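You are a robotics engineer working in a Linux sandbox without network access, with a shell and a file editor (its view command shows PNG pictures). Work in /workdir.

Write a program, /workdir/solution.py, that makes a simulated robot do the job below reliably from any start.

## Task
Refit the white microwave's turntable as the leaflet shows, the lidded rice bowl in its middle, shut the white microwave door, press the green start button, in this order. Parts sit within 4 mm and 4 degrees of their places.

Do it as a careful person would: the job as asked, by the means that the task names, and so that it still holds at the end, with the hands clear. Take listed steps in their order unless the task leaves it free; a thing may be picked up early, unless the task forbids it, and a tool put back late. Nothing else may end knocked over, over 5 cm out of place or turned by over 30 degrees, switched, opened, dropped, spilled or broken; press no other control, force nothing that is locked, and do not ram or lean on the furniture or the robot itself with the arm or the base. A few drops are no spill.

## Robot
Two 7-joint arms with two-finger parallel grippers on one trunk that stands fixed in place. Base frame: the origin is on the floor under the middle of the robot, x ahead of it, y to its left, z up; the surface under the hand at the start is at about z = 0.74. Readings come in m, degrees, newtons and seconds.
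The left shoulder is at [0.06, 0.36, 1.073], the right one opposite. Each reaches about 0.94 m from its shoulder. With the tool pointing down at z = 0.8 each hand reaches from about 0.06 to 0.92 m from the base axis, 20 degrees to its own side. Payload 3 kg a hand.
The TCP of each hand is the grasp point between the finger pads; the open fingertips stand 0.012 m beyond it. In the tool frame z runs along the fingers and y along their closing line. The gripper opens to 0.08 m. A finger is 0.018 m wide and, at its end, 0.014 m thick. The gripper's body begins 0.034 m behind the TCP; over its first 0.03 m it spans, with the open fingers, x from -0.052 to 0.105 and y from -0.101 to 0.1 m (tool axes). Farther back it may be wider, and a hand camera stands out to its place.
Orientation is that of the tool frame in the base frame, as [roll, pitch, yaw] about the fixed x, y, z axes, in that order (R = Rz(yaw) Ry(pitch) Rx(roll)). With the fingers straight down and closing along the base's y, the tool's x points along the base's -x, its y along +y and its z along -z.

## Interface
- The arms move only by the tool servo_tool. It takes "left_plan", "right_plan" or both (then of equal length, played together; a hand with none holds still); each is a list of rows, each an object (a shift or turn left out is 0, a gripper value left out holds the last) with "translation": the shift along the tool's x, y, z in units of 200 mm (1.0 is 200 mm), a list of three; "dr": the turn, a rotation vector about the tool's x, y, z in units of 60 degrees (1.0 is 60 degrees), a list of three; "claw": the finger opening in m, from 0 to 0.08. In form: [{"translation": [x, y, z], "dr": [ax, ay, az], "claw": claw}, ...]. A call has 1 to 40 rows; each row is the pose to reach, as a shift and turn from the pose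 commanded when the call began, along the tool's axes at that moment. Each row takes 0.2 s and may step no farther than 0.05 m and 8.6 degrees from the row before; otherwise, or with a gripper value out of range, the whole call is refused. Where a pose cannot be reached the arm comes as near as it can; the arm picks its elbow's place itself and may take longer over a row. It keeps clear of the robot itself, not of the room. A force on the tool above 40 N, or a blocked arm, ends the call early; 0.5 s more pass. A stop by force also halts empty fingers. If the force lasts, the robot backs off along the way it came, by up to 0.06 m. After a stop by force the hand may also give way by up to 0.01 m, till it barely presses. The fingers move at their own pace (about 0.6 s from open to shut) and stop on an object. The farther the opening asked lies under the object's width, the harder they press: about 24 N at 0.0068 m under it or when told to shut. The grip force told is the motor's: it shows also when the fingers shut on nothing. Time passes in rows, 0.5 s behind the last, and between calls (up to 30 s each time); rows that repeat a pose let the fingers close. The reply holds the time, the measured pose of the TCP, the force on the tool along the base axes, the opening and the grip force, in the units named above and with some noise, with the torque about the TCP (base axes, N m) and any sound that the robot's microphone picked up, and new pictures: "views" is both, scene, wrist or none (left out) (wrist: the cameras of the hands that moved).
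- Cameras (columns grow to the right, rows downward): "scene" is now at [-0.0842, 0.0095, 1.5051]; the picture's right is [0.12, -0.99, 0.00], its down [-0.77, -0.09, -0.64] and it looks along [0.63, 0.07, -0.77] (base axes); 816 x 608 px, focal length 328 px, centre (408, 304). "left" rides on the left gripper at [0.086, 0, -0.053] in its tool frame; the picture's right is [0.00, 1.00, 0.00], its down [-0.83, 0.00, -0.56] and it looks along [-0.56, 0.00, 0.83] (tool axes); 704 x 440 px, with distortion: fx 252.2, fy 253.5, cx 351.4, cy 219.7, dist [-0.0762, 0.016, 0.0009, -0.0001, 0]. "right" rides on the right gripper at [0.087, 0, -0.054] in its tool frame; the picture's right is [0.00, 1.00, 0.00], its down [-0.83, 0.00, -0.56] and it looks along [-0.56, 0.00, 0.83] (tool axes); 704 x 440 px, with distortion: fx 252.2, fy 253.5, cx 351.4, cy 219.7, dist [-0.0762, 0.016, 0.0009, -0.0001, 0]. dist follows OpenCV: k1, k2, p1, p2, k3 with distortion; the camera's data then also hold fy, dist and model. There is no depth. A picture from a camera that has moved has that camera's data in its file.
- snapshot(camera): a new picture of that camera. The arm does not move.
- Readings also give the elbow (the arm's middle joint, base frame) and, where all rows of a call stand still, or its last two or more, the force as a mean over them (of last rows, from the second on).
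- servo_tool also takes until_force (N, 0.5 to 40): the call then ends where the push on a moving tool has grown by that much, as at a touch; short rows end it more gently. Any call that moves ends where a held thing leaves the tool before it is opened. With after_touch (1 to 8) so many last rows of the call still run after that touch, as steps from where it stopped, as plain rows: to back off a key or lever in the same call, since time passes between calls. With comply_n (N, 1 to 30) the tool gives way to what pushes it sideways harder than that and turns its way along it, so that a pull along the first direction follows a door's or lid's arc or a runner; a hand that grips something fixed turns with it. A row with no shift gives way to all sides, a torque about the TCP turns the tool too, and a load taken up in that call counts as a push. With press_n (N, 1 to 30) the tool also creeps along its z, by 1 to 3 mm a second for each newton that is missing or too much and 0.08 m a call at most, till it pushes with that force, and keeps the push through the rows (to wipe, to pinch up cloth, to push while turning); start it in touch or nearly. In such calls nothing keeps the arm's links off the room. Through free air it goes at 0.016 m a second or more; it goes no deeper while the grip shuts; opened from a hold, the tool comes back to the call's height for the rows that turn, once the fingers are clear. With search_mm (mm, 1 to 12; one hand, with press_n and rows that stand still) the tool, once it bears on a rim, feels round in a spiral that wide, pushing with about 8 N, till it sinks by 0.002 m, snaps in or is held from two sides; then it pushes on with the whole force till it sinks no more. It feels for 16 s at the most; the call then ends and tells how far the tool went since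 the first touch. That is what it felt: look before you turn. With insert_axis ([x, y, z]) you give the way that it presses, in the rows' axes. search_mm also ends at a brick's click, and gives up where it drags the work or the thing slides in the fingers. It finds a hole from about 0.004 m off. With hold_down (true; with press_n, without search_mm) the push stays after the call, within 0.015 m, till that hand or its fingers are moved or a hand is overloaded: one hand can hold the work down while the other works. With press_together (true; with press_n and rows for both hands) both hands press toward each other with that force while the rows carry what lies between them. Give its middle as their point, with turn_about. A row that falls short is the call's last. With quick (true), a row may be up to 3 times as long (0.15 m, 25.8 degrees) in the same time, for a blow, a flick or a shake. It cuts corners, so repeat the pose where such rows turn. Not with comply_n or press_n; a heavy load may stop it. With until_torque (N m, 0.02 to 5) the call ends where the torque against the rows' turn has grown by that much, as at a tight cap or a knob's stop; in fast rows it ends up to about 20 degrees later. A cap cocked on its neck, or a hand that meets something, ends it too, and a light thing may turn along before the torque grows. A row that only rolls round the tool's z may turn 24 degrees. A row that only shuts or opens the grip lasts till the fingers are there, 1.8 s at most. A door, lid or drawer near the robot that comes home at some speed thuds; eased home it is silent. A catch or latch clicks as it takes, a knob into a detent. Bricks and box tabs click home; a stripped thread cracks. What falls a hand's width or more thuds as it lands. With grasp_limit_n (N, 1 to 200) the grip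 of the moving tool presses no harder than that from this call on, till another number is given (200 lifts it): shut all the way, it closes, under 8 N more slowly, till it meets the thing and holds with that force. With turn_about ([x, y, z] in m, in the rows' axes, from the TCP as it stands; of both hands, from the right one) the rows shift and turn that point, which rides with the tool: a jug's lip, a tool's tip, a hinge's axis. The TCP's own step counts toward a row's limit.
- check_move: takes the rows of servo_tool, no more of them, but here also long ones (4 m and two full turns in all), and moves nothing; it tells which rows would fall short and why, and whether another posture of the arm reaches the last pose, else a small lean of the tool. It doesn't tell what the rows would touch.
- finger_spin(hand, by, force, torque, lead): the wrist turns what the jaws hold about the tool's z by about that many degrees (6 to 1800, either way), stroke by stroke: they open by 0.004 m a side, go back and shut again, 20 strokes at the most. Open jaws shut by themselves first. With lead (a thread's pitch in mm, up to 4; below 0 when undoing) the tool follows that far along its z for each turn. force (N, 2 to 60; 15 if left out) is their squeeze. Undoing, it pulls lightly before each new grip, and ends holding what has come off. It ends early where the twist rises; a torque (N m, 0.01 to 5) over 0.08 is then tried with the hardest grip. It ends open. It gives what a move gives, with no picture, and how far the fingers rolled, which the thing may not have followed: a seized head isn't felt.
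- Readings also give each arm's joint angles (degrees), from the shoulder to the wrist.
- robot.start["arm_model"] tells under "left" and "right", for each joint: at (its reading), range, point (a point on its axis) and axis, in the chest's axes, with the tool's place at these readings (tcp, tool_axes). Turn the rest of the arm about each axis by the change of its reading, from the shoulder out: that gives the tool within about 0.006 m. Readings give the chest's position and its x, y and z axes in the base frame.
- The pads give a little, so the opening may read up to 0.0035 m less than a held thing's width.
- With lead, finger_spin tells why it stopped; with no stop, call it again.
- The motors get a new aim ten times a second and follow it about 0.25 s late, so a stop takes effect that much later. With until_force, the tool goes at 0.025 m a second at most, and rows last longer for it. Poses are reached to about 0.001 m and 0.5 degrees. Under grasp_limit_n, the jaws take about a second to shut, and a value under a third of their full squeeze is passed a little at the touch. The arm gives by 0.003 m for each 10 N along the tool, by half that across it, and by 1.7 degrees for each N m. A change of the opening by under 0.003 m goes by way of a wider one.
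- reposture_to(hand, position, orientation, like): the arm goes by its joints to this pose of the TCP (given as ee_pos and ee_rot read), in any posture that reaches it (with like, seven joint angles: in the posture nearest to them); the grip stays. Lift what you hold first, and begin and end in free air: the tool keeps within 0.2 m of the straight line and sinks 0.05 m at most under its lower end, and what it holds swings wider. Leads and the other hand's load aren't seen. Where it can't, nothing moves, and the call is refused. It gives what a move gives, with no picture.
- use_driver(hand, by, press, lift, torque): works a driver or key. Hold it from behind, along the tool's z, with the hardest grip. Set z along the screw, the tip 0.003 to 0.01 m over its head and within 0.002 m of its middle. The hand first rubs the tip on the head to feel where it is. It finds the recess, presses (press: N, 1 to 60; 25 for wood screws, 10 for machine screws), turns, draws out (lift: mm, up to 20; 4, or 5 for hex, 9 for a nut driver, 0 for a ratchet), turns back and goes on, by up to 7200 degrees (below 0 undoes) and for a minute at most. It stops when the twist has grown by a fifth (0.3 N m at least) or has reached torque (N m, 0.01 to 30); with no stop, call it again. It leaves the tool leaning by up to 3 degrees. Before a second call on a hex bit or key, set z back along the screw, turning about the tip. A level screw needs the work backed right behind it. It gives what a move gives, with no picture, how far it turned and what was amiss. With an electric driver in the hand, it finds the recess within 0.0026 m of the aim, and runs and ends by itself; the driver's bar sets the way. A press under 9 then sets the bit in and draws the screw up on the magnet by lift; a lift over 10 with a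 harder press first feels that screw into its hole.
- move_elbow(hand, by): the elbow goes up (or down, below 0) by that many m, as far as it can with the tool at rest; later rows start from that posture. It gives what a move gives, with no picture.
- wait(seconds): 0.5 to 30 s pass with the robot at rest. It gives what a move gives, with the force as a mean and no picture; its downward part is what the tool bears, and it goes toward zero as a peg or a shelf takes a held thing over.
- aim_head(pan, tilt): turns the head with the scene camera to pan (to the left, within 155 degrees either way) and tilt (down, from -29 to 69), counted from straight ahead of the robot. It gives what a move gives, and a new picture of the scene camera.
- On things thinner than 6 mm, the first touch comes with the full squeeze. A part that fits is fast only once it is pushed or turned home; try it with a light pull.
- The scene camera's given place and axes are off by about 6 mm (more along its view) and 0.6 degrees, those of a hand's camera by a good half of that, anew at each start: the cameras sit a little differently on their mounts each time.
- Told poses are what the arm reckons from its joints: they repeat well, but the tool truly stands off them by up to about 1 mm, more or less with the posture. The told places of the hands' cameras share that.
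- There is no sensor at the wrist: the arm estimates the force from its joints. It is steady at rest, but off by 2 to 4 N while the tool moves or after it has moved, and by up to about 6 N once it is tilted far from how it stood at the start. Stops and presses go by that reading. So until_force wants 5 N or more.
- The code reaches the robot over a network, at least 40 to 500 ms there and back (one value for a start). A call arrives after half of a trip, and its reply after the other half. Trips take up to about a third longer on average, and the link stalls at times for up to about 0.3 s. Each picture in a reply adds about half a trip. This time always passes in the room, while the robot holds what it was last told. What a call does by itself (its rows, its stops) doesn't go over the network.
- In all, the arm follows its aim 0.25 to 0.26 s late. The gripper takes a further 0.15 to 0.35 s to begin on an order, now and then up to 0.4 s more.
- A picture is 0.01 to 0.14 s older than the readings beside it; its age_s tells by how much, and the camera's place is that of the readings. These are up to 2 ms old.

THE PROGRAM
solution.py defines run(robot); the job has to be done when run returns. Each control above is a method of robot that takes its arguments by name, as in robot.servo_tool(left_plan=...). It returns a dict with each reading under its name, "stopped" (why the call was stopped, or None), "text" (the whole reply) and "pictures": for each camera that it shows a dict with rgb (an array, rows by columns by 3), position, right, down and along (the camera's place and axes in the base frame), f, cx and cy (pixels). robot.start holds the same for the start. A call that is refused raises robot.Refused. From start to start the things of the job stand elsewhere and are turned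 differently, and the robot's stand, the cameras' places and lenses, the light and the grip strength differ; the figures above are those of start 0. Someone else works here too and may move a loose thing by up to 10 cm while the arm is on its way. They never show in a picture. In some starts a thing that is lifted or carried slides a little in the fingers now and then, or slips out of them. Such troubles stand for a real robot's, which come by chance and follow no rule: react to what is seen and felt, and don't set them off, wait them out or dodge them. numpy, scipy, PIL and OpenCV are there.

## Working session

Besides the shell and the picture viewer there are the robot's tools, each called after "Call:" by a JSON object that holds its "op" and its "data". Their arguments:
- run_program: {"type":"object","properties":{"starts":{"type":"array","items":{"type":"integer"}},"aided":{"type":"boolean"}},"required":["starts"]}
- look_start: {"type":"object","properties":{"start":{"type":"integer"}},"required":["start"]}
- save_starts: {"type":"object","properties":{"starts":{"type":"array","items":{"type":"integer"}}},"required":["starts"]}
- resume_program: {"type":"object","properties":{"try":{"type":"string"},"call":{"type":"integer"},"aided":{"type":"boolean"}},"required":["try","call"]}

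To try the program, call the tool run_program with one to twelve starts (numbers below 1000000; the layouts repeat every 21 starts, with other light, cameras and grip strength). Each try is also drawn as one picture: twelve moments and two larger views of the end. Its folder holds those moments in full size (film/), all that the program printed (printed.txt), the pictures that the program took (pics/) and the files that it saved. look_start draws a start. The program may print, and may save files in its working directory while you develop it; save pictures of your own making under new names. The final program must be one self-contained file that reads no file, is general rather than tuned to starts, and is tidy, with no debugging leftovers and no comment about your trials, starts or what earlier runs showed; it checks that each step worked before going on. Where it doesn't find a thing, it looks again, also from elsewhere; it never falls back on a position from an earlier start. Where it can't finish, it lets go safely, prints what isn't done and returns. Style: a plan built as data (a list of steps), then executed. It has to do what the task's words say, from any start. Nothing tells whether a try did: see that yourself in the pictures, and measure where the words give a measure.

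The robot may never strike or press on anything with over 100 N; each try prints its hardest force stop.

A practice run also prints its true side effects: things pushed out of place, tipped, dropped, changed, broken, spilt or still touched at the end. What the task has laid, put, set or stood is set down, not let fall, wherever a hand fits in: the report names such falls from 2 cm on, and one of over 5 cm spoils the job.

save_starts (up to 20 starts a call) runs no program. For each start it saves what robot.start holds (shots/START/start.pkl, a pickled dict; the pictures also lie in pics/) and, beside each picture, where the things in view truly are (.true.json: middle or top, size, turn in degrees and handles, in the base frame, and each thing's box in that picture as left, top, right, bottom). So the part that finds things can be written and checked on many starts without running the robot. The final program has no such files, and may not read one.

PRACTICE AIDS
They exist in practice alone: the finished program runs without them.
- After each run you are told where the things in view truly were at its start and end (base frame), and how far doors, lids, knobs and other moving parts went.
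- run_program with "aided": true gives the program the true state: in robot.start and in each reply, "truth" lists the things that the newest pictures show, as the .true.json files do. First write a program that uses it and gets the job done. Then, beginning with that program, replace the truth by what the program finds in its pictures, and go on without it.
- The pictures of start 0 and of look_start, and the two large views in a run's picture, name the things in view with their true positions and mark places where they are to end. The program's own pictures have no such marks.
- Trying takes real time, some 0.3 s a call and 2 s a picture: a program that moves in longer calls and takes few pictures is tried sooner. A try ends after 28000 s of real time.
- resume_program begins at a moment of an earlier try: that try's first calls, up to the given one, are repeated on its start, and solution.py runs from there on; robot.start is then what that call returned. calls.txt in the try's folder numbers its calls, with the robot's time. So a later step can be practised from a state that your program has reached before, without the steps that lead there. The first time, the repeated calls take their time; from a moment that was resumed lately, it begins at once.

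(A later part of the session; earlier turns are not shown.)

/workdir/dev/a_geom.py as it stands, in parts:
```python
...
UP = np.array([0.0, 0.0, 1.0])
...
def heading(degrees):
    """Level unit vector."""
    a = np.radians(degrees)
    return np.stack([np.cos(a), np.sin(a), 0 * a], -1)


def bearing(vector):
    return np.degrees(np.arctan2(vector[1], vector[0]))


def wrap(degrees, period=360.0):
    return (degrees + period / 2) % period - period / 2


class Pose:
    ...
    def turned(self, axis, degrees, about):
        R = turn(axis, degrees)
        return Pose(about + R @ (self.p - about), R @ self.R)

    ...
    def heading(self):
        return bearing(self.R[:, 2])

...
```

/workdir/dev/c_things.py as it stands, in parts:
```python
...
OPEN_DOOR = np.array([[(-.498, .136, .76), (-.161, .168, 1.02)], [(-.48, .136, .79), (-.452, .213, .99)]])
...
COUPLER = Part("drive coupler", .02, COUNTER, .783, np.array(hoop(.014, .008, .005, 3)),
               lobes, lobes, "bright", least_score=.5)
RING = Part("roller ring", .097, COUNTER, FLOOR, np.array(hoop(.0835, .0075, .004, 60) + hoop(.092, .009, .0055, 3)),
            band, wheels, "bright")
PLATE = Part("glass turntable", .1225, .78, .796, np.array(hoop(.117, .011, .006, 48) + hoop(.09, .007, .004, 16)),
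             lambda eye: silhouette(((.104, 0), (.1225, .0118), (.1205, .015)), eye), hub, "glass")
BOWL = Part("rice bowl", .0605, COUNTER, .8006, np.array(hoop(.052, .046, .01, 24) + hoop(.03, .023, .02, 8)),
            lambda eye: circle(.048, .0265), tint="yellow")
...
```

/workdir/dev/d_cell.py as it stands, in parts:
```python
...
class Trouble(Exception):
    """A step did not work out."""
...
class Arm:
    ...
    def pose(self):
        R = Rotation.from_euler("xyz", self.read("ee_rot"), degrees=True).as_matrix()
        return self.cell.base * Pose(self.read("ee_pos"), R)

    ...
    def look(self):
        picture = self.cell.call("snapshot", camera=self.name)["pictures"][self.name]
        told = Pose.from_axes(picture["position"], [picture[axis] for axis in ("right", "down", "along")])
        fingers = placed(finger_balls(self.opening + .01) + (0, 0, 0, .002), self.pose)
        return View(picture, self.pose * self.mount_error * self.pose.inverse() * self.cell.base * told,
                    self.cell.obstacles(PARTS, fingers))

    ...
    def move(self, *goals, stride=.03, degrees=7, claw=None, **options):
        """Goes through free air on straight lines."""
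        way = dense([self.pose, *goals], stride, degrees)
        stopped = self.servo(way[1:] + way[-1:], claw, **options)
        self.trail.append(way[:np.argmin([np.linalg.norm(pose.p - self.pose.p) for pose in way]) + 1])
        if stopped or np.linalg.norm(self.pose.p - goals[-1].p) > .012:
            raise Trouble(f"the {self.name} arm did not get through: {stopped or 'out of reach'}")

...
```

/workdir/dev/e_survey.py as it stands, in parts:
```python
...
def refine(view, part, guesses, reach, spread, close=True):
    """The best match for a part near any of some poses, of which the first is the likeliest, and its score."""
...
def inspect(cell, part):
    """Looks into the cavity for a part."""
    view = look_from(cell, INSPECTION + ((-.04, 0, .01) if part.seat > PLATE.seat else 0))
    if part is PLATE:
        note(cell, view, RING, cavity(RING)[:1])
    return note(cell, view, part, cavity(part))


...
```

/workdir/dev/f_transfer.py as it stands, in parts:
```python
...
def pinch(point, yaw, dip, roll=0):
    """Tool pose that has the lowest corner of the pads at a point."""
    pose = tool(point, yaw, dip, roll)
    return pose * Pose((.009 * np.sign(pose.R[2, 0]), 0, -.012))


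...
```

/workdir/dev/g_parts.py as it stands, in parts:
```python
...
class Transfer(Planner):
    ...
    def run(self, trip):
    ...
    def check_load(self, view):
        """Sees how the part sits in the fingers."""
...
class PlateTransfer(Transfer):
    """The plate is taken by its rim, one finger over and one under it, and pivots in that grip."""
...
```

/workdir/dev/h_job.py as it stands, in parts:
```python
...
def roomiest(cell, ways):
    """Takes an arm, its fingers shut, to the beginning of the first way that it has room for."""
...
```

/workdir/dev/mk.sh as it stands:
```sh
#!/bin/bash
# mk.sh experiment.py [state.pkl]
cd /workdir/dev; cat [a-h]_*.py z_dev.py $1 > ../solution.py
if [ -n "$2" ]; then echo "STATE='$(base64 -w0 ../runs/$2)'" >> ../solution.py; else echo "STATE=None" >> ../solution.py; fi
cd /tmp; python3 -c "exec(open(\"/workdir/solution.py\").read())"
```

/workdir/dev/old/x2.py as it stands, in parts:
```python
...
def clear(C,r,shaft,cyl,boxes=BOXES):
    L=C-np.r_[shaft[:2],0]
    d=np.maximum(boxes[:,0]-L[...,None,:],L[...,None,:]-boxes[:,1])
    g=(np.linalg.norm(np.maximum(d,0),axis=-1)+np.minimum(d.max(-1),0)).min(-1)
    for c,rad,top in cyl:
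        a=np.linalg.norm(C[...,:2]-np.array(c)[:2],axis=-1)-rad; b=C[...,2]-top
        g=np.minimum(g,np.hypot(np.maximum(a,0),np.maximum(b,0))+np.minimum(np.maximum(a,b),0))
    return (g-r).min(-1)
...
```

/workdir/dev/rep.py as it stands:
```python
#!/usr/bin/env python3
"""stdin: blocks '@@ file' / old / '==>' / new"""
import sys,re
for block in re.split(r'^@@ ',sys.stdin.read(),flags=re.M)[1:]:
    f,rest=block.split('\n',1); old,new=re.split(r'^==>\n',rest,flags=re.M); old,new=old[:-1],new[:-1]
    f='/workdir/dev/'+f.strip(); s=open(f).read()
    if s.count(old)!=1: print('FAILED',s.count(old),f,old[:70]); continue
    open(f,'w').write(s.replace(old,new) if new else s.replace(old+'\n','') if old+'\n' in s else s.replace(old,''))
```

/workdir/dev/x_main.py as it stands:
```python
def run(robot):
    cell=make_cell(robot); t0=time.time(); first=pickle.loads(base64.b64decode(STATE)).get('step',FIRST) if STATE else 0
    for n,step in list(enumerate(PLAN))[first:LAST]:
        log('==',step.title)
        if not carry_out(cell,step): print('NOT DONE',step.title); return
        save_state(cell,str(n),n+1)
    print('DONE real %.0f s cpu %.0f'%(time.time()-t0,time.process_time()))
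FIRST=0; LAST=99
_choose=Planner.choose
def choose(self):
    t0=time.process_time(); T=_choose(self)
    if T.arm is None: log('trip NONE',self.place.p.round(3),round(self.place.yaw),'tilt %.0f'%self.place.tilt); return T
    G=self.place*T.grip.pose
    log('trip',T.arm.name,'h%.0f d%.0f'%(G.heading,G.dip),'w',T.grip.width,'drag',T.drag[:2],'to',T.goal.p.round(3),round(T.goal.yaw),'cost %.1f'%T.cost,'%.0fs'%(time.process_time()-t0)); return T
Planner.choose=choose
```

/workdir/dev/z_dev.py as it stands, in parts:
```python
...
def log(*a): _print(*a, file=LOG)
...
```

```bash
cd /workdir/dev && python3 rep.py <<'EOF'
@@ g_parts.py
        self.arm, self.grip = trip.arm, trip.grip
==>
        self.arm, self.grip = trip.arm, trip.grip
        self.cell.corrections += self.within
@@ g_parts.py
    def seat_shift(self, view):
        """It goes by the coupler, and allows for the plate's pushing it toward the far wheel."""
        coupler, score = refine(view, COUPLER, [self.cell.places[COUPLER]], .005, (.003, .003, 0, 0, 0, 2))
        log('   ref', coupler.p, round(float(score), 2))
        far_wheel = heading(wrap((self.arm.pose * self.arm.hold).yaw, 120))
        return coupler.p * (1, 1, 0) * (score > .4) - far_wheel * (0, .004, 0)
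==>
    @staticmethod
    def drift(ring):
        """How far the plate will push it sideways, toward the far wheel."""
        return heading(wrap(ring.yaw, 120)) * (0, .005, 0)

    def seat_shift(self, view):
        coupler, score = refine(view, COUPLER, [self.cell.places[COUPLER]], .005, (.003, .003, 0, 0, 0, 2))
        log('   ref', coupler.p, round(float(score), 2))
        return coupler.p * (1, 1, 0) * (score > .4) - self.drift(self.arm.pose * self.arm.hold)

    def done(self):
        """Sideways it has to lie exactly, for under the plate it can only be shifted to and fro."""
        aside, yaw = (self.place.p + self.drift(self.place))[1], wrap(self.place.yaw, 120)
        return super().done() and max(abs(aside) / .0014, abs(yaw) / 15) < 1 + self.cell.corrections / 3
@@ g_parts.py
        self.check_load(arm.look()) if TRUTH else 0
        if self.within:
            swing = np.clip(-2500 * self.cell.places[RING].p[1], -12, 12)
            arm.move(arm.pose.turned(UP, swing, goal.p), stride=.003, degrees=2)
            self.check_load(arm.look()) if TRUTH else 0
==>
@@ d_cell.py
        self.door = OPEN_DOOR
==>
        self.corrections = 0    # how often its part was taken up again in the cavity
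        self.door = OPEN_DOOR
@@ h_job.py
    cell.failures.clear()
==>
    cell.failures, cell.corrections = [], 0
@@ h_job.py
    """The fingertips tip the plate's near side down and slide it; toward the back the ring goes along."""
    if not inspect(cell, PLATE):
        raise Trouble("the glass turntable was not seen")
    ring, plate = cell.places[RING].p[:2], cell.places[PLATE].p[:2]
    if np.linalg.norm([ring, plate], axis=1).max() < min(.0026 + .0004 * attempt, .004):
        return True
    together = (ring + (min(ring[0], plate[0]), plate[1])) / 2
    off = np.append(together if together[0] < -.0012 else plate, 0)
    spot = pinch((-.095, 0, BOWL.seat), 0, 42)
    arm, (above, down) = roomiest(cell, [[spot + UP * .025, spot + UP * -.007]])
    shift = -off - .0008 * off / np.linalg.norm(off)
    log('nudge', shift)
    arm.move(spot + UP * .004, stride=.01)
    arm.move(down, down, down + shift, down + shift, spot + (shift + UP * .005), stride=.002)
    arm.move(above)
    return False
==>
    if not inspect(cell, PLATE):
        raise Trouble("the glass turntable was not seen")
    ring, plate = (cell.places[part].p * (1, 1, 0) for part in (RING, PLATE))
    ring_off, plate_off = np.linalg.norm([ring, plate], axis=1)
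    close = min(.0026 + .0003 * attempt, .0037)
    if ring_off > close and ring[0] < -.0015:
        nudge_plate(cell, (-ring[0] - .0005, -plate[1], 0))
    elif ring_off > .0037 and ring[0] > .0015:
        transfer = PlateTransfer(cell)
        transfer.run(transfer.choose())
    elif plate_off > max(close, ring_off):
        nudge_plate(cell, (min(-plate[0], max(-plate[0] - ring[0], 0) / 2), -plate[1], 0))
    else:
        return ring_off < .004
    return False
@@ h_job.py
def centre_turntable(cell, attempt):
==>
def nudge_plate(cell, shift):
    """The fingertips tip the plate's near side down and slide it; toward the back the ring goes along."""
    spot = pinch((-.095, 0, BOWL.seat), 0, 42)
    arm, (above, down) = roomiest(cell, [[spot + UP * .025, spot + UP * -.007]])
    shift = shift + .0008 * heading(bearing(shift))
    log('nudge', shift)
    arm.move(spot + UP * .004, stride=.01)
    arm.move(down, down, down + shift, down + shift, spot + (shift + UP * .005), stride=.002)
    arm.move(above)


def centre_turntable(cell, attempt):
    """A ring too far forward is nudged back; one too far back comes forward as the plate is let down anew."""
EOF
grep -n "def seat" -A16 g_parts.py | sed -n '/landing has/,/release/p'; sed -i 's/^FIRST=0; LAST=.*/FIRST=0; LAST=99/' x_main.py; ./mk.sh x_main.py
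```

```text
319-        """The landing has pushed the ring to the back; the plate goes as far, and draws it forward as it is let down."""
320-        arm = self.arm
321-        self.shift(goal + (.001, 0, 0))
322-        self.check_load(arm.look())
323-        self.pivot(self.LAY[-3:], 2)
324-        for aside in ((0, 0, 0), (3, 0, 0), (0, 3, 0), (0, -3, 0), (-3, 0, 0)):
325-            plate = arm.pose * arm.hold
326-            self.shift(goal + np.array(aside) / 1000)
327-            if plate.p[2] - .095 * plate.R[0, 2] < PLATE.seat + .003:
328-                break
329-            self.check_load(arm.look())
330-
331-    def release(self):
```

Call:
{"op": "run_program", "data": {"starts": [21,23,24,26,27,33,36,37,39,41,31,32], "aided": true}}

```text
start 21: the program ran to its end; ended at 551 s after 273 calls; force stops 0; side effects: none; picture: runs/046_start21/film.png
truly, at the start (base frame, m): roller ring middle [0.498, 0.214, 0.747], turned -86.0 degrees; small glass turntable middle [0.643, -0.276, 0.784], turned -85.0 degrees; bowl of lemon rice middle [0.442, 0.026, 0.767], turned -90.0 degrees; splatter lid middle [0.525, -0.112, 0.758], turned -85.0 degrees; drive coupler middle [0.513, 0.175, 0.746], turned -93.0 degrees; white microwave door middle [0.402, 0.315, 0.89], turned to 90.0 degrees (shut 0.0, open 90.0); green start button middle [0.566, -0.085, 0.812], slid to -0.0 (shut 0.0, open 0.003); white microwave time dial middle [0.559, -0.063, 0.89], turned to 0.0 degrees (shut 0.0, open 300.0); red stop button middle [0.566, -0.041, 0.812], slid to -0.0 (shut 0.0, open 0.003); turntable leaflet middle [0.717, 0.105, 1.153], turned -90.0 degrees; drying stand middle [0.643, -0.276, 0.76], turned -85.0 degrees
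truly, at the end (base frame, m): roller ring middle [0.733, 0.159, 0.789], turned -105.0 degrees; drive coupler middle [0.729, 0.163, 0.789], turned 28.0 degrees; white microwave door middle [0.583, 0.159, 0.89], turned to -0.0 degrees (shut 0.0, open 90.0); green start button middle [0.566, -0.085, 0.812], slid to -0.0 (shut 0.0, open 0.003); red stop button middle [0.566, -0.041, 0.812], slid to -0.0 (shut 0.0, open 0.003); white microwave time dial middle [0.559, -0.063, 0.89], turned to 0.0 degrees (shut 0.0, open 300.0); drying stand middle [0.642, -0.276, 0.76], turned -86.0 degrees; turntable leaflet middle [0.717, 0.105, 1.153], turned -90.0 degrees
truly, parts that move: white microwave door turns from 0 (shut) to 90 (open) degrees: 90 at the start, -0 to 90 on the way, -0 at the end; green start button slides from 0 (shut) to 3 (open) mm: -0 at the start, -0 to 2.4 on the way, -0 at the end; white microwave time dial turns from 0 (shut) to 300 (open) degrees: 0 at the start, 0 to 0 on the way, 0 at the end; red stop button slides from 0 (shut) to 3 (open) mm: -0 at the start, -0 to -0 on the way, -0 at the end; turntable drive shaft turns from 0 (shut) to 90 (open) degrees: 0 at the start, -0.5 to 0 on the way, -0.5 at the end
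DONE real 1300 s cpu 107

start 23: the program ran to its end; ended at 684 s after 336 calls; force stops 1, the hardest at 42 N; side effects: none; picture: runs/046_start23/film.png
truly, at the start (base frame, m): roller ring middle [0.539, 0.183, 0.747], turned -85.0 degrees; small glass turntable middle [0.673, -0.325, 0.784], turned -84.0 degrees; bowl of lemon rice middle [0.492, -0.024, 0.767], turned -90.0 degrees; splatter lid middle [0.553, -0.163, 0.758], turned -84.0 degrees; drive coupler middle [0.559, 0.186, 0.746], turned -98.0 degrees; white microwave door middle [0.452, 0.265, 0.89], turned to 90.0 degrees (shut 0.0, open 90.0); green start button middle [0.616, -0.135, 0.812], slid to -0.0 (shut 0.0, open 0.003); white microwave time dial middle [0.609, -0.113, 0.89], turned to 0.0 degrees (shut 0.0, open 300.0); turntable leaflet middle [0.792, 0.049, 1.153], turned -91.0 degrees; red stop button middle [0.616, -0.091, 0.812], slid to -0.0 (shut 0.0, open 0.003); drying stand middle [0.673, -0.325, 0.76], turned -84.0 degrees
truly, at the end (base frame, m): roller ring middle [0.785, 0.113, 0.789], turned -98.0 degrees; small glass turntable middle [0.783, 0.11, 0.8], turned -68.0 degrees; bowl of lemon rice middle [0.781, 0.111, 0.828], turned -92.0 degrees; splatter lid middle [0.778, 0.112, 0.871], turned -127.0 degrees; drive coupler middle [0.784, 0.111, 0.789], turned -69.0 degrees; white microwave door middle [0.452, 0.265, 0.89], turned to 90.0 degrees (shut 0.0, open 90.0); green start button middle [0.616, -0.135, 0.812], slid to -0.0 (shut 0.0, open 0.003); red stop button middle [0.616, -0.091, 0.812], slid to -0.0 (shut 0.0, open 0.003); white microwave time dial middle [0.609, -0.113, 0.89], turned to 0.0 degrees (shut 0.0, open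 300.0); turntable leaflet middle [0.792, 0.049, 1.153], turned -91.0 degrees
truly, parts that move: white microwave door turns from 0 (shut) to 90 (open) degrees: 90 at the start, 90 to 90 on the way, 90 at the end; green start button slides from 0 (shut) to 3 (open) mm: -0 at the start, -0 to -0 on the way, -0 at the end; white microwave time dial turns from 0 (shut) to 300 (open) degrees: 0 at the start, 0 to 0 on the way, 0 at the end; red stop button slides from 0 (shut) to 3 (open) mm: -0 at the start, -0 to -0 on the way, -0 at the end; turntable drive shaft turns from 0 (shut) to 90 (open) degrees: 0 at the start, -0.1 to 0 on the way, -0.1 at the end
put the drive coupler on the shaft: the drive coupler is no longer where it was
lay the roller ring in its track: the right arm found no free way
set the glass turntable on the coupler: the hand met something on its way to the glass turntable
put the lid on the bowl: there is no free way to fetch the lid
put the lid on the bowl: there is no free way to fetch the lid
put the lid on the bowl: there is no free way to fetch the lid
put the lid on the bowl: there is no free way to fetch the lid
put the lid on the bowl: there is no free way to fetch the lid
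NOT DONE put the lid on the bowl

start 24: the program ran to its end; ended at 298 s after 142 calls; force stops 0; side effects: none; picture: runs/046_start24/film.png
truly, at the start (base frame, m): roller ring middle [0.524, 0.179, 0.747], turned -78.0 degrees; small glass turntable middle [0.67, -0.351, 0.784], turned -97.0 degrees; bowl of lemon rice middle [0.492, -0.024, 0.767], turned -90.0 degrees; splatter lid middle [0.589, -0.165, 0.758], turned -97.0 degrees; drive coupler middle [0.613, 0.028, 0.746], turned -92.0 degrees; white microwave door middle [0.452, 0.265, 0.89], turned to 90.0 degrees (shut 0.0, open 90.0); green start button middle [0.616, -0.135, 0.812], slid to -0.0 (shut 0.0, open 0.003); white microwave time dial middle [0.609, -0.113, 0.89], turned to 0.0 degrees (shut 0.0, open 300.0); turntable leaflet middle [0.767, 0.055, 1.153], turned -90.0 degrees; red stop button middle [0.616, -0.091, 0.812], slid to -0.0 (shut 0.0, open 0.003); drying stand middle [0.67, -0.351, 0.76], turned -97.0 degrees; turntable drive shaft middle [0.781, 0.11, 0.787], turned to 0.0 degrees (shut 0.0, open 90.0)
truly, at the end (base frame, m): roller ring middle [0.786, 0.114, 0.789], turned -103.0 degrees; small glass turntable middle [0.783, 0.11, 0.8], turned -76.0 degrees; bowl of lemon rice middle [0.492, -0.024, 0.767], turned -90.0 degrees; splatter lid middle [0.589, -0.165, 0.758], turned -97.0 degrees; drive coupler middle [0.784, 0.111, 0.789], turned -71.0 degrees; white microwave door middle [0.452, 0.265, 0.89], turned to 90.0 degrees (shut 0.0, open 90.0); turntable leaflet middle [0.767, 0.055, 1.153], turned -90.0 degrees
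truly, parts that move: white microwave door turns from 0 (shut) to 90 (open) degrees: 90 at the start, 90 to 90 on the way, 90 at the end; green start button slides from 0 (shut) to 3 (open) mm: -0 at the start, -0 to -0 on the way, -0 at the end; white microwave time dial turns from 0 (shut) to 300 (open) degrees: 0 at the start, 0 to 0 on the way, 0 at the end; red stop button slides from 0 (shut) to 3 (open) mm: -0 at the start, -0 to -0 on the way, -0 at the end; turntable drive shaft turns from 0 (shut) to 90 (open) degrees: 0 at the start, -0.4 to 0 on the way, -0.4 at the end
NOT DONE centre the turntable and its ring

start 26: the program ran to its end; ended at 432 s after 207 calls; force stops 0; side effects: none; picture: runs/046_start26/film.png
truly, at the start (base frame, m): roller ring middle [0.574, 0.146, 0.747], turned 60.0 degrees; small glass turntable middle [0.637, -0.397, 0.784], turned -98.0 degrees; bowl of lemon rice middle [0.525, -0.058, 0.767], turned -83.0 degrees; splatter lid middle [0.558, -0.211, 0.758], turned -98.0 degrees; drive coupler middle [0.442, -0.212, 0.746], turned -107.0 degrees; white microwave door middle [0.452, 0.215, 0.89], turned to 90.0 degrees (shut 0.0, open 90.0); green start button middle [0.616, -0.185, 0.812], slid to -0.0 (shut 0.0, open 0.003); white microwave time dial middle [0.609, -0.163, 0.89], turned to 0.0 degrees (shut 0.0, open 300.0); turntable leaflet middle [0.767, 0.005, 1.153], turned -90.0 degrees; red stop button middle [0.616, -0.141, 0.812], slid to -0.0 (shut 0.0, open 0.003); drying stand middle [0.637, -0.397, 0.76], turned -98.0 degrees
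truly, at the end (base frame, m): white microwave door middle [0.633, 0.059, 0.89], turned to -0.0 degrees (shut 0.0, open 90.0); green start button middle [0.616, -0.185, 0.812], slid to -0.0 (shut 0.0, open 0.003); red stop button middle [0.616, -0.141, 0.812], slid to -0.0 (shut 0.0, open 0.003); white microwave time dial middle [0.609, -0.163, 0.89], turned to 0.0 degrees (shut 0.0, open 300.0); drying stand middle [0.635, -0.397, 0.76], turned -99.0 degrees; turntable leaflet middle [0.767, 0.005, 1.153], turned -90.0 degrees
truly, parts that move: white microwave door turns from 0 (shut) to 90 (open) degrees: 90 at the start, 0 to 90 on the way, -0 at the end; green start button slides from 0 (shut) to 3 (open) mm: -0 at the start, -0 to 2.5 on the way, -0 at the end; white microwave time dial turns from 0 (shut) to 300 (open) degrees: 0 at the start, 0 to 0 on the way, 0 at the end; red stop button slides from 0 (shut) to 3 (open) mm: -0 at the start, -0 to -0 on the way, -0 at the end; turntable drive shaft turns from 0 (shut) to 90 (open) degrees: 0 at the start, -0.2 to 0 on the way, -0.2 at the end
DONE real 929 s cpu 81

start 27: the program ran to its end; ended at 602 s after 267 calls; force stops 1, the hardest at 40 N; side effects: none; picture: runs/046_start27/film.png
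truly, at the start (base frame, m): roller ring middle [0.546, 0.067, 0.747], turned -85.0 degrees; small glass turntable middle [0.672, -0.423, 0.784], turned -82.0 degrees; bowl of lemon rice middle [0.492, -0.124, 0.767], turned -90.0 degrees; splatter lid middle [0.545, -0.266, 0.758], turned -82.0 degrees; drive coupler middle [0.625, 0.003, 0.746], turned -118.0 degrees; white microwave door middle [0.452, 0.165, 0.89], turned to 90.0 degrees (shut 0.0, open 90.0); green start button middle [0.616, -0.235, 0.812], slid to -0.0 (shut 0.0, open 0.003); white microwave time dial middle [0.609, -0.213, 0.89], turned to 0.0 degrees (shut 0.0, open 300.0); red stop button middle [0.616, -0.191, 0.812], slid to -0.0 (shut 0.0, open 0.003); drying stand middle [0.672, -0.423, 0.76], turned -82.0 degrees; turntable leaflet middle [0.791, -0.06, 1.153], turned -91.0 degrees
truly, at the end (base frame, m): roller ring middle [0.787, 0.008, 0.789], turned -101.0 degrees; small glass turntable middle [0.778, 0.008, 0.8], turned -52.0 degrees; bowl of lemon rice middle [0.825, 0.004, 0.828], turned -69.0 degrees; splatter lid middle [0.721, 0.015, 0.845], turned -128.0 degrees; drive coupler middle [0.784, 0.012, 0.789], turned -55.0 degrees; white microwave door middle [0.452, 0.165, 0.89], turned to 90.0 degrees (shut 0.0, open 90.0); green start button middle [0.616, -0.235, 0.812], slid to -0.0 (shut 0.0, open 0.003); red stop button middle [0.616, -0.191, 0.812], slid to -0.0 (shut 0.0, open 0.003); turntable leaflet middle [0.791, -0.06, 1.153], turned -91.0 degrees
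truly, parts that move: white microwave door turns from 0 (shut) to 90 (open) degrees: 90 at the start, 90 to 90 on the way, 90 at the end; green start button slides from 0 (shut) to 3 (open) mm: -0 at the start, -0 to -0 on the way, -0 at the end; white microwave time dial turns from 0 (shut) to 300 (open) degrees: 0 at the start, 0 to 0 on the way, 0 at the end; red stop button slides from 0 (shut) to 3 (open) mm: -0 at the start, -0 to -0 on the way, -0 at the end; turntable drive shaft turns from 0 (shut) to 90 (open) degrees: 0 at the start, -0.7 to 0 on the way, -0.7 at the end
put the lid on the bowl: the right arm did not get through: stopped in row 4 (right hand): the force on the tool passed its limit at 40 N (the readings are from after the stop); the commanded pose is now the measured one
put the lid on the bowl: there is no free way to fetch the lid
put the lid on the bowl: there is no free way to fetch the lid
put the lid on the bowl: there is no free way to fetch the lid
put the lid on the bowl: there is no free way to fetch the lid
NOT DONE put the lid on the bowl

start 33: the program ran to its end; ended at 741 s after 352 calls; force stops 1, the hardest at 40 N; side effects: none; picture: runs/046_start33/film.png
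truly, at the start (base frame, m): roller ring middle [0.453, 0.176, 0.747], turned -94.0 degrees; small glass turntable middle [0.542, -0.359, 0.784], turned -93.0 degrees; bowl of lemon rice middle [0.401, -0.029, 0.767], turned -85.0 degrees; splatter lid middle [0.449, -0.179, 0.758], turned -93.0 degrees; drive coupler middle [0.509, 0.066, 0.746], turned -100.0 degrees; white microwave door middle [0.352, 0.265, 0.89], turned to 90.0 degrees (shut 0.0, open 90.0); green start button middle [0.516, -0.135, 0.812], slid to -0.0 (shut 0.0, open 0.003); turntable leaflet middle [0.667, 0.055, 1.153], turned -90.0 degrees; white microwave time dial middle [0.509, -0.113, 0.89], turned to 0.0 degrees (shut 0.0, open 300.0); red stop button middle [0.516, -0.091, 0.812], slid to -0.0 (shut 0.0, open 0.003); drying stand middle [0.542, -0.359, 0.76], turned -93.0 degrees
truly, at the end (base frame, m): roller ring middle [0.685, 0.112, 0.789], turned -97.0 degrees; small glass turntable middle [0.681, 0.11, 0.8], turned 3.0 degrees; bowl of lemon rice middle [0.677, 0.108, 0.828], turned -49.0 degrees; white microwave door middle [0.533, 0.11, 0.89], turned to -0.0 degrees (shut 0.0, open 90.0); green start button middle [0.516, -0.135, 0.812], slid to -0.0 (shut 0.0, open 0.003); red stop button middle [0.516, -0.091, 0.812], slid to -0.0 (shut 0.0, open 0.003); white microwave time dial middle [0.509, -0.113, 0.89], turned to 0.0 degrees (shut 0.0, open 300.0); drying stand middle [0.54, -0.358, 0.76], turned -94.0 degrees; turntable leaflet middle [0.667, 0.055, 1.153], turned -90.0 degrees
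truly, parts that move: white microwave door turns from 0 (shut) to 90 (open) degrees: 90 at the start, -0 to 90 on the way, -0 at the end; green start button slides from 0 (shut) to 3 (open) mm: -0 at the start, -0 to 2.5 on the way, -0 at the end; white microwave time dial turns from 0 (shut) to 300 (open) degrees: 0 at the start, 0 to 0 on the way, 0 at the end; red stop button slides from 0 (shut) to 3 (open) mm: -0 at the start, -0 to -0 on the way, -0 at the end; turntable drive shaft turns from 0 (shut) to 90 (open) degrees: 0 at the start, 0 to 0 on the way, 0 at the end
put the lid on the bowl: the right arm did not get through: stopped in row 3 (right hand): the force on the tool passed its limit at 40 N (the readings are from after the stop); the commanded pose is now the measured one
DONE real 1794 s cpu 146

start 36: the program ran to its end; ended at 543 s after 256 calls; force stops 0; side effects: none; picture: runs/046_start36/film.png
truly, at the start (base frame, m): roller ring middle [0.434, 0.135, 0.747], turned -90.0 degrees; small glass turntable middle [0.645, -0.331, 0.784], turned -76.0 degrees; bowl of lemon rice middle [0.407, -0.028, 0.767], turned -94.0 degrees; splatter lid middle [0.502, -0.188, 0.758], turned -76.0 degrees; drive coupler middle [0.456, 0.109, 0.746], turned -64.0 degrees; white microwave door middle [0.352, 0.265, 0.89], turned to 90.0 degrees (shut 0.0, open 90.0); green start button middle [0.516, -0.135, 0.812], slid to -0.0 (shut 0.0, open 0.003); white microwave time dial middle [0.509, -0.113, 0.89], turned to 0.0 degrees (shut 0.0, open 300.0); turntable leaflet middle [0.672, 0.049, 1.153], turned -89.0 degrees; red stop button middle [0.516, -0.091, 0.812], slid to -0.0 (shut 0.0, open 0.003); drying stand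 middle [0.645, -0.331, 0.76], turned -76.0 degrees
truly, at the end (base frame, m): roller ring middle [0.688, 0.11, 0.789], turned -90.0 degrees; small glass turntable middle [0.681, 0.11, 0.8], turned 36.0 degrees; bowl of lemon rice middle [0.681, 0.112, 0.828], turned -40.0 degrees; white microwave door middle [0.533, 0.109, 0.89], turned to -0.0 degrees (shut 0.0, open 90.0); green start button middle [0.516, -0.135, 0.812], slid to -0.0 (shut 0.0, open 0.003); red stop button middle [0.516, -0.091, 0.812], slid to -0.0 (shut 0.0, open 0.003); white microwave time dial middle [0.509, -0.113, 0.89], turned to 0.0 degrees (shut 0.0, open 300.0); drying stand middle [0.643, -0.331, 0.76], turned -76.0 degrees; turntable leaflet middle [0.672, 0.049, 1.153], turned -89.0 degrees
truly, parts that move: white microwave door turns from 0 (shut) to 90 (open) degrees: 90 at the start, -0 to 90 on the way, -0 at the end; green start button slides from 0 (shut) to 3 (open) mm: -0 at the start, -0 to 2.5 on the way, -0 at the end; white microwave time dial turns from 0 (shut) to 300 (open) degrees: 0 at the start, 0 to 0 on the way, 0 at the end; red stop button slides from 0 (shut) to 3 (open) mm: -0 at the start, -0 to -0 on the way, -0 at the end; turntable drive shaft turns from 0 (shut) to 90 (open) degrees: 0 at the start, 0 to 0.5 on the way, 0.5 at the end
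put the drive coupler on the shaft: the right arm did not get through: stopped in row 6 (right hand): the arm was blocked; the commanded pose is now the measured one
DONE real 1238 s cpu 114

start 37: the program ran to its end; ended at 793 s after 394 calls; force stops 1, the hardest at 40 N; side effects: none; picture: runs/046_start37/film.png
truly, at the start (base frame, m): roller ring middle [0.539, 0.079, 0.747], turned -76.0 degrees; small glass turntable middle [0.672, -0.444, 0.784], turned -95.0 degrees; bowl of lemon rice middle [0.492, -0.124, 0.767], turned -90.0 degrees; splatter lid middle [0.583, -0.262, 0.758], turned -95.0 degrees; drive coupler middle [0.562, 0.094, 0.746], turned -55.0 degrees; white microwave door middle [0.452, 0.165, 0.89], turned to 90.0 degrees (shut 0.0, open 90.0); green start button middle [0.616, -0.235, 0.812], slid to -0.0 (shut 0.0, open 0.003); white microwave time dial middle [0.609, -0.213, 0.89], turned to 0.0 degrees (shut 0.0, open 300.0); turntable leaflet middle [0.785, -0.054, 1.153], turned -92.0 degrees; red stop button middle [0.616, -0.191, 0.812], slid to -0.0 (shut 0.0, open 0.003); turntable drive shaft middle [0.781, 0.01, 0.787], turned to 0.0 degrees (shut 0.0, open 90.0); drying stand middle [0.672, -0.444, 0.76], turned -95.0 degrees
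truly, at the end (base frame, m): roller ring middle [0.787, 0.007, 0.789], turned -101.0 degrees; drive coupler middle [0.78, 0.013, 0.789], turned 20.0 degrees; white microwave door middle [0.633, 0.009, 0.89], turned to -0.0 degrees (shut 0.0, open 90.0); green start button middle [0.616, -0.235, 0.812], slid to -0.0 (shut 0.0, open 0.003); red stop button middle [0.616, -0.191, 0.812], slid to -0.0 (shut 0.0, open 0.003); white microwave time dial middle [0.609, -0.213, 0.89], turned to 0.0 degrees (shut 0.0, open 300.0); drying stand middle [0.669, -0.442, 0.76], turned -96.0 degrees; turntable leaflet middle [0.785, -0.054, 1.153], turned -92.0 degrees
truly, parts that move: white microwave door turns from 0 (shut) to 90 (open) degrees: 90 at the start, -0 to 90 on the way, -0 at the end; green start button slides from 0 (shut) to 3 (open) mm: -0 at the start, -0 to 2.5 on the way, -0 at the end; white microwave time dial turns from 0 (shut) to 300 (open) degrees: 0 at the start, 0 to 0 on the way, 0 at the end; red stop button slides from 0 (shut) to 3 (open) mm: -0 at the start, -0 to -0 on the way, -0 at the end; turntable drive shaft turns from 0 (shut) to 90 (open) degrees: 0 at the start, -0.6 to 0 on the way, -0.6 at the end
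lay the roller ring in its track: the left arm did not get through: stopped in row 12 (left hand): the held thing left the tool; the commanded pose is now the measured one
lay the roller ring in its track: the right arm found no free way
stand the rice bowl in its middle: the rice bowl has slipped
put the lid on the bowl: the right arm did not get through: stopped in row 2 (right hand): the force on the tool passed its limit at 40 N (the readings are from after the stop); the commanded pose is now the measured one
DONE real 1919 s cpu 144

start 39: the program ran to its end; ended at 592 s after 244 calls; force stops 0; side effects: none; picture: runs/046_start39/film.png
truly, at the start (base frame, m): roller ring middle [0.553, 0.176, 0.747], turned -83.0 degrees; small glass turntable middle [0.718, -0.326, 0.784], turned -83.0 degrees; bowl of lemon rice middle [0.492, -0.024, 0.767], turned -90.0 degrees; splatter lid middle [0.594, -0.167, 0.758], turned -83.0 degrees; drive coupler middle [0.638, 0.011, 0.746], turned -73.0 degrees; white microwave door middle [0.452, 0.265, 0.89], turned to 90.0 degrees (shut 0.0, open 90.0); green start button middle [0.616, -0.135, 0.812], slid to -0.0 (shut 0.0, open 0.003); turntable leaflet middle [0.767, 0.055, 1.153], turned -90.0 degrees; white microwave time dial middle [0.609, -0.113, 0.89], turned to 0.0 degrees (shut 0.0, open 300.0); red stop button middle [0.616, -0.091, 0.812], slid to -0.0 (shut 0.0, open 0.003); drying stand middle [0.718, -0.326, 0.76], turned -83.0 degrees
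truly, at the end (base frame, m): roller ring middle [0.785, 0.111, 0.789], turned -100.0 degrees; white microwave door middle [0.633, 0.11, 0.89], turned to -0.0 degrees (shut 0.0, open 90.0); green start button middle [0.616, -0.135, 0.812], slid to -0.0 (shut 0.0, open 0.003); red stop button middle [0.616, -0.091, 0.812], slid to -0.0 (shut 0.0, open 0.003); white microwave time dial middle [0.609, -0.113, 0.89], turned to 0.0 degrees (shut 0.0, open 300.0); drying stand middle [0.717, -0.326, 0.76], turned -83.0 degrees; turntable leaflet middle [0.767, 0.055, 1.153], turned -90.0 degrees
truly, parts that move: white microwave door turns from 0 (shut) to 90 (open) degrees: 90 at the start, -0 to 90 on the way, -0 at the end; green start button slides from 0 (shut) to 3 (open) mm: -0 at the start, -0 to 2.4 on the way, -0 at the end; white microwave time dial turns from 0 (shut) to 300 (open) degrees: 0 at the start, 0 to 0 on the way, 0 at the end; red stop button slides from 0 (shut) to 3 (open) mm: -0 at the start, -0 to -0 on the way, -0 at the end; turntable drive shaft turns from 0 (shut) to 90 (open) degrees: 0 at the start, 0 to 0.4 on the way, 0.4 at the end
put the drive coupler on the shaft: the drive coupler is no longer where it was
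DONE real 1326 s cpu 133

start 41: the program ran to its end; ended at 865 s after 421 calls; force stops 0; side effects: none; picture: runs/046_start41/film.png
truly, at the start (base frame, m): roller ring middle [0.474, 0.176, 0.747], turned 135.0 degrees; small glass turntable middle [0.577, -0.351, 0.784], turned -90.0 degrees; bowl of lemon rice middle [0.37, -0.033, 0.767], turned -92.0 degrees; splatter lid middle [0.473, -0.177, 0.758], turned -90.0 degrees; drive coupler middle [0.506, -0.049, 0.746], turned -94.0 degrees; white microwave door middle [0.352, 0.265, 0.89], turned to 90.0 degrees (shut 0.0, open 90.0); green start button middle [0.516, -0.135, 0.812], slid to -0.0 (shut 0.0, open 0.003); white microwave time dial middle [0.509, -0.113, 0.89], turned to 0.0 degrees (shut 0.0, open 300.0); turntable leaflet middle [0.673, 0.045, 1.153], turned -92.0 degrees; red stop button middle [0.516, -0.091, 0.812], slid to -0.0 (shut 0.0, open 0.003); drying stand middle [0.577, -0.351, 0.76], turned -90.0 degrees; turntable drive shaft middle [0.681, 0.11, 0.787], turned to 0.0 degrees (shut 0.0, open 90.0)
truly, at the end (base frame, m): roller ring middle [0.676, 0.106, 0.789], turned 138.0 degrees; drive coupler middle [0.681, 0.113, 0.789], turned 7.0 degrees; white microwave door middle [0.533, 0.109, 0.89], turned to -0.0 degrees (shut 0.0, open 90.0); green start button middle [0.516, -0.135, 0.812], slid to -0.0 (shut 0.0, open 0.003); red stop button middle [0.516, -0.091, 0.812], slid to -0.0 (shut 0.0, open 0.003); white microwave time dial middle [0.509, -0.113, 0.89], turned to 0.0 degrees (shut 0.0, open 300.0); drying stand middle [0.575, -0.35, 0.76], turned -90.0 degrees; turntable drive shaft middle [0.681, 0.11, 0.787], turned to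 77.4 degrees (shut 0.0, open 90.0); turntable leaflet middle [0.673, 0.045, 1.153], turned -92.0 degrees
truly, parts that move: white microwave door turns from 0 (shut) to 90 (open) degrees: 90 at the start, -0 to 90 on the way, -0 at the end; green start button slides from 0 (shut) to 3 (open) mm: -0 at the start, -0 to 2.5 on the way, -0 at the end; white microwave time dial turns from 0 (shut) to 300 (open) degrees: 0 at the start, 0 to 0 on the way, 0 at the end; red stop button slides from 0 (shut) to 3 (open) mm: -0 at the start, -0 to -0 on the way, -0 at the end; turntable drive shaft turns from 0 (shut) to 90 (open) degrees: 0 at the start, -23 to 77.4 on the way, 77.4 at the end
put the drive coupler on the shaft: the right arm did not get through: stopped in row 8 (right hand): the arm was blocked; the commanded pose is now the measured one
lay the roller ring in its track: the right arm did not get through: stopped in row 14 (right hand): the held thing left the tool; the commanded pose is now the measured one
lay the roller ring in its track: there is no free way to fetch the roller ring
put the lid on the bowl: the right arm could not take up its posture
DONE real 2224 s cpu 211

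start 31: the program ran to its end; ended at 672 s after 284 calls; force stops 0; side effects: none; picture: runs/046_start31/film.png
truly, at the start (base frame, m): roller ring middle [0.491, 0.225, 0.747], turned -102.0 degrees; small glass turntable middle [0.579, -0.311, 0.784], turned -100.0 degrees; bowl of lemon rice middle [0.442, 0.026, 0.767], turned -90.0 degrees; splatter lid middle [0.508, -0.122, 0.758], turned -100.0 degrees; drive coupler middle [0.519, 0.241, 0.746], turned -78.0 degrees; white microwave door middle [0.402, 0.315, 0.89], turned to 90.0 degrees (shut 0.0, open 90.0); green start button middle [0.566, -0.085, 0.812], slid to -0.0 (shut 0.0, open 0.003); turntable leaflet middle [0.725, 0.103, 1.153], turned -90.0 degrees; white microwave time dial middle [0.559, -0.063, 0.89], turned to 0.0 degrees (shut 0.0, open 300.0); red stop button middle [0.566, -0.041, 0.812], slid to -0.0 (shut 0.0, open 0.003); drying stand middle [0.579, -0.311, 0.76], turned -100.0 degrees
truly, at the end (base frame, m): roller ring middle [0.736, 0.159, 0.789], turned -100.0 degrees; drive coupler middle [0.73, 0.163, 0.789], turned 22.0 degrees; white microwave door middle [0.583, 0.159, 0.89], turned to -0.0 degrees (shut 0.0, open 90.0); green start button middle [0.566, -0.085, 0.812], slid to -0.0 (shut 0.0, open 0.003); red stop button middle [0.566, -0.041, 0.812], slid to -0.0 (shut 0.0, open 0.003); white microwave time dial middle [0.559, -0.063, 0.89], turned to 0.0 degrees (shut 0.0, open 300.0); drying stand middle [0.577, -0.31, 0.76], turned -101.0 degrees; turntable leaflet middle [0.725, 0.103, 1.153], turned -90.0 degrees
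truly, parts that move: white microwave door turns from 0 (shut) to 90 (open) degrees: 90 at the start, 0 to 90 on the way, -0 at the end; green start button slides from 0 (shut) to 3 (open) mm: -0 at the start, -0 to 2.5 on the way, -0 at the end; white microwave time dial turns from 0 (shut) to 300 (open) degrees: 0 at the start, 0 to 0 on the way, 0 at the end; red stop button slides from 0 (shut) to 3 (open) mm: -0 at the start, -0 to -0 on the way, -0 at the end; turntable drive shaft turns from 0 (shut) to 90 (open) degrees: 0 at the start, -0.4 to 0 on the way, -0.4 at the end
DONE real 1532 s cpu 142

start 32: the program ran to its end; ended at 695 s after 330 calls; force stops 0; side effects: none; picture: runs/046_start32/film.png
truly, at the start (base frame, m): roller ring middle [0.526, 0.022, 0.747], turned -92.0 degrees; small glass turntable middle [0.674, -0.477, 0.784], turned -84.0 degrees; bowl of lemon rice middle [0.492, -0.174, 0.767], turned -90.0 degrees; splatter lid middle [0.552, -0.315, 0.758], turned -84.0 degrees; drive coupler middle [0.598, -0.125, 0.746], turned -71.0 degrees; white microwave door middle [0.452, 0.115, 0.89], turned to 90.0 degrees (shut 0.0, open 90.0); green start button middle [0.616, -0.285, 0.812], slid to -0.0 (shut 0.0, open 0.003); white microwave time dial middle [0.609, -0.263, 0.89], turned to 0.0 degrees (shut 0.0, open 300.0); red stop button middle [0.616, -0.241, 0.812], slid to -0.0 (shut 0.0, open 0.003); drying stand middle [0.674, -0.477, 0.76], turned -84.0 degrees; turntable leaflet middle [0.784, -0.106, 1.153], turned -92.0 degrees
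truly, at the end (base frame, m): roller ring middle [0.786, -0.043, 0.789], turned -101.0 degrees; drive coupler middle [0.778, -0.038, 0.789], turned 54.0 degrees; white microwave door middle [0.633, -0.041, 0.89], turned to -0.0 degrees (shut 0.0, open 90.0); green start button middle [0.616, -0.285, 0.812], slid to -0.0 (shut 0.0, open 0.003); red stop button middle [0.616, -0.241, 0.812], slid to -0.0 (shut 0.0, open 0.003); white microwave time dial middle [0.609, -0.263, 0.89], turned to 0.0 degrees (shut 0.0, open 300.0); drying stand middle [0.673, -0.476, 0.76], turned -84.0 degrees; turntable leaflet middle [0.784, -0.106, 1.153], turned -92.0 degrees
truly, parts that move: white microwave door turns from 0 (shut) to 90 (open) degrees: 90 at the start, 0 to 90 on the way, -0 at the end; green start button slides from 0 (shut) to 3 (open) mm: -0 at the start, -0 to 2.6 on the way, -0 at the end; white microwave time dial turns from 0 (shut) to 300 (open) degrees: 0 at the start, 0 to 0 on the way, 0 at the end; red stop button slides from 0 (shut) to 3 (open) mm: -0 at the start, -0 to -0 on the way, -0 at the end; turntable drive shaft turns from 0 (shut) to 90 (open) degrees: 0 at the start, 0 to 2.7 on the way, 2.7 at the end
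put the drive coupler on the shaft: the right arm did not get through: stopped in row 3 (right hand): the arm was blocked (hand on something outside); the commanded pose is now the measured one
lay the roller ring in its track: the right arm found no free way
DONE real 1640 s cpu 178
```

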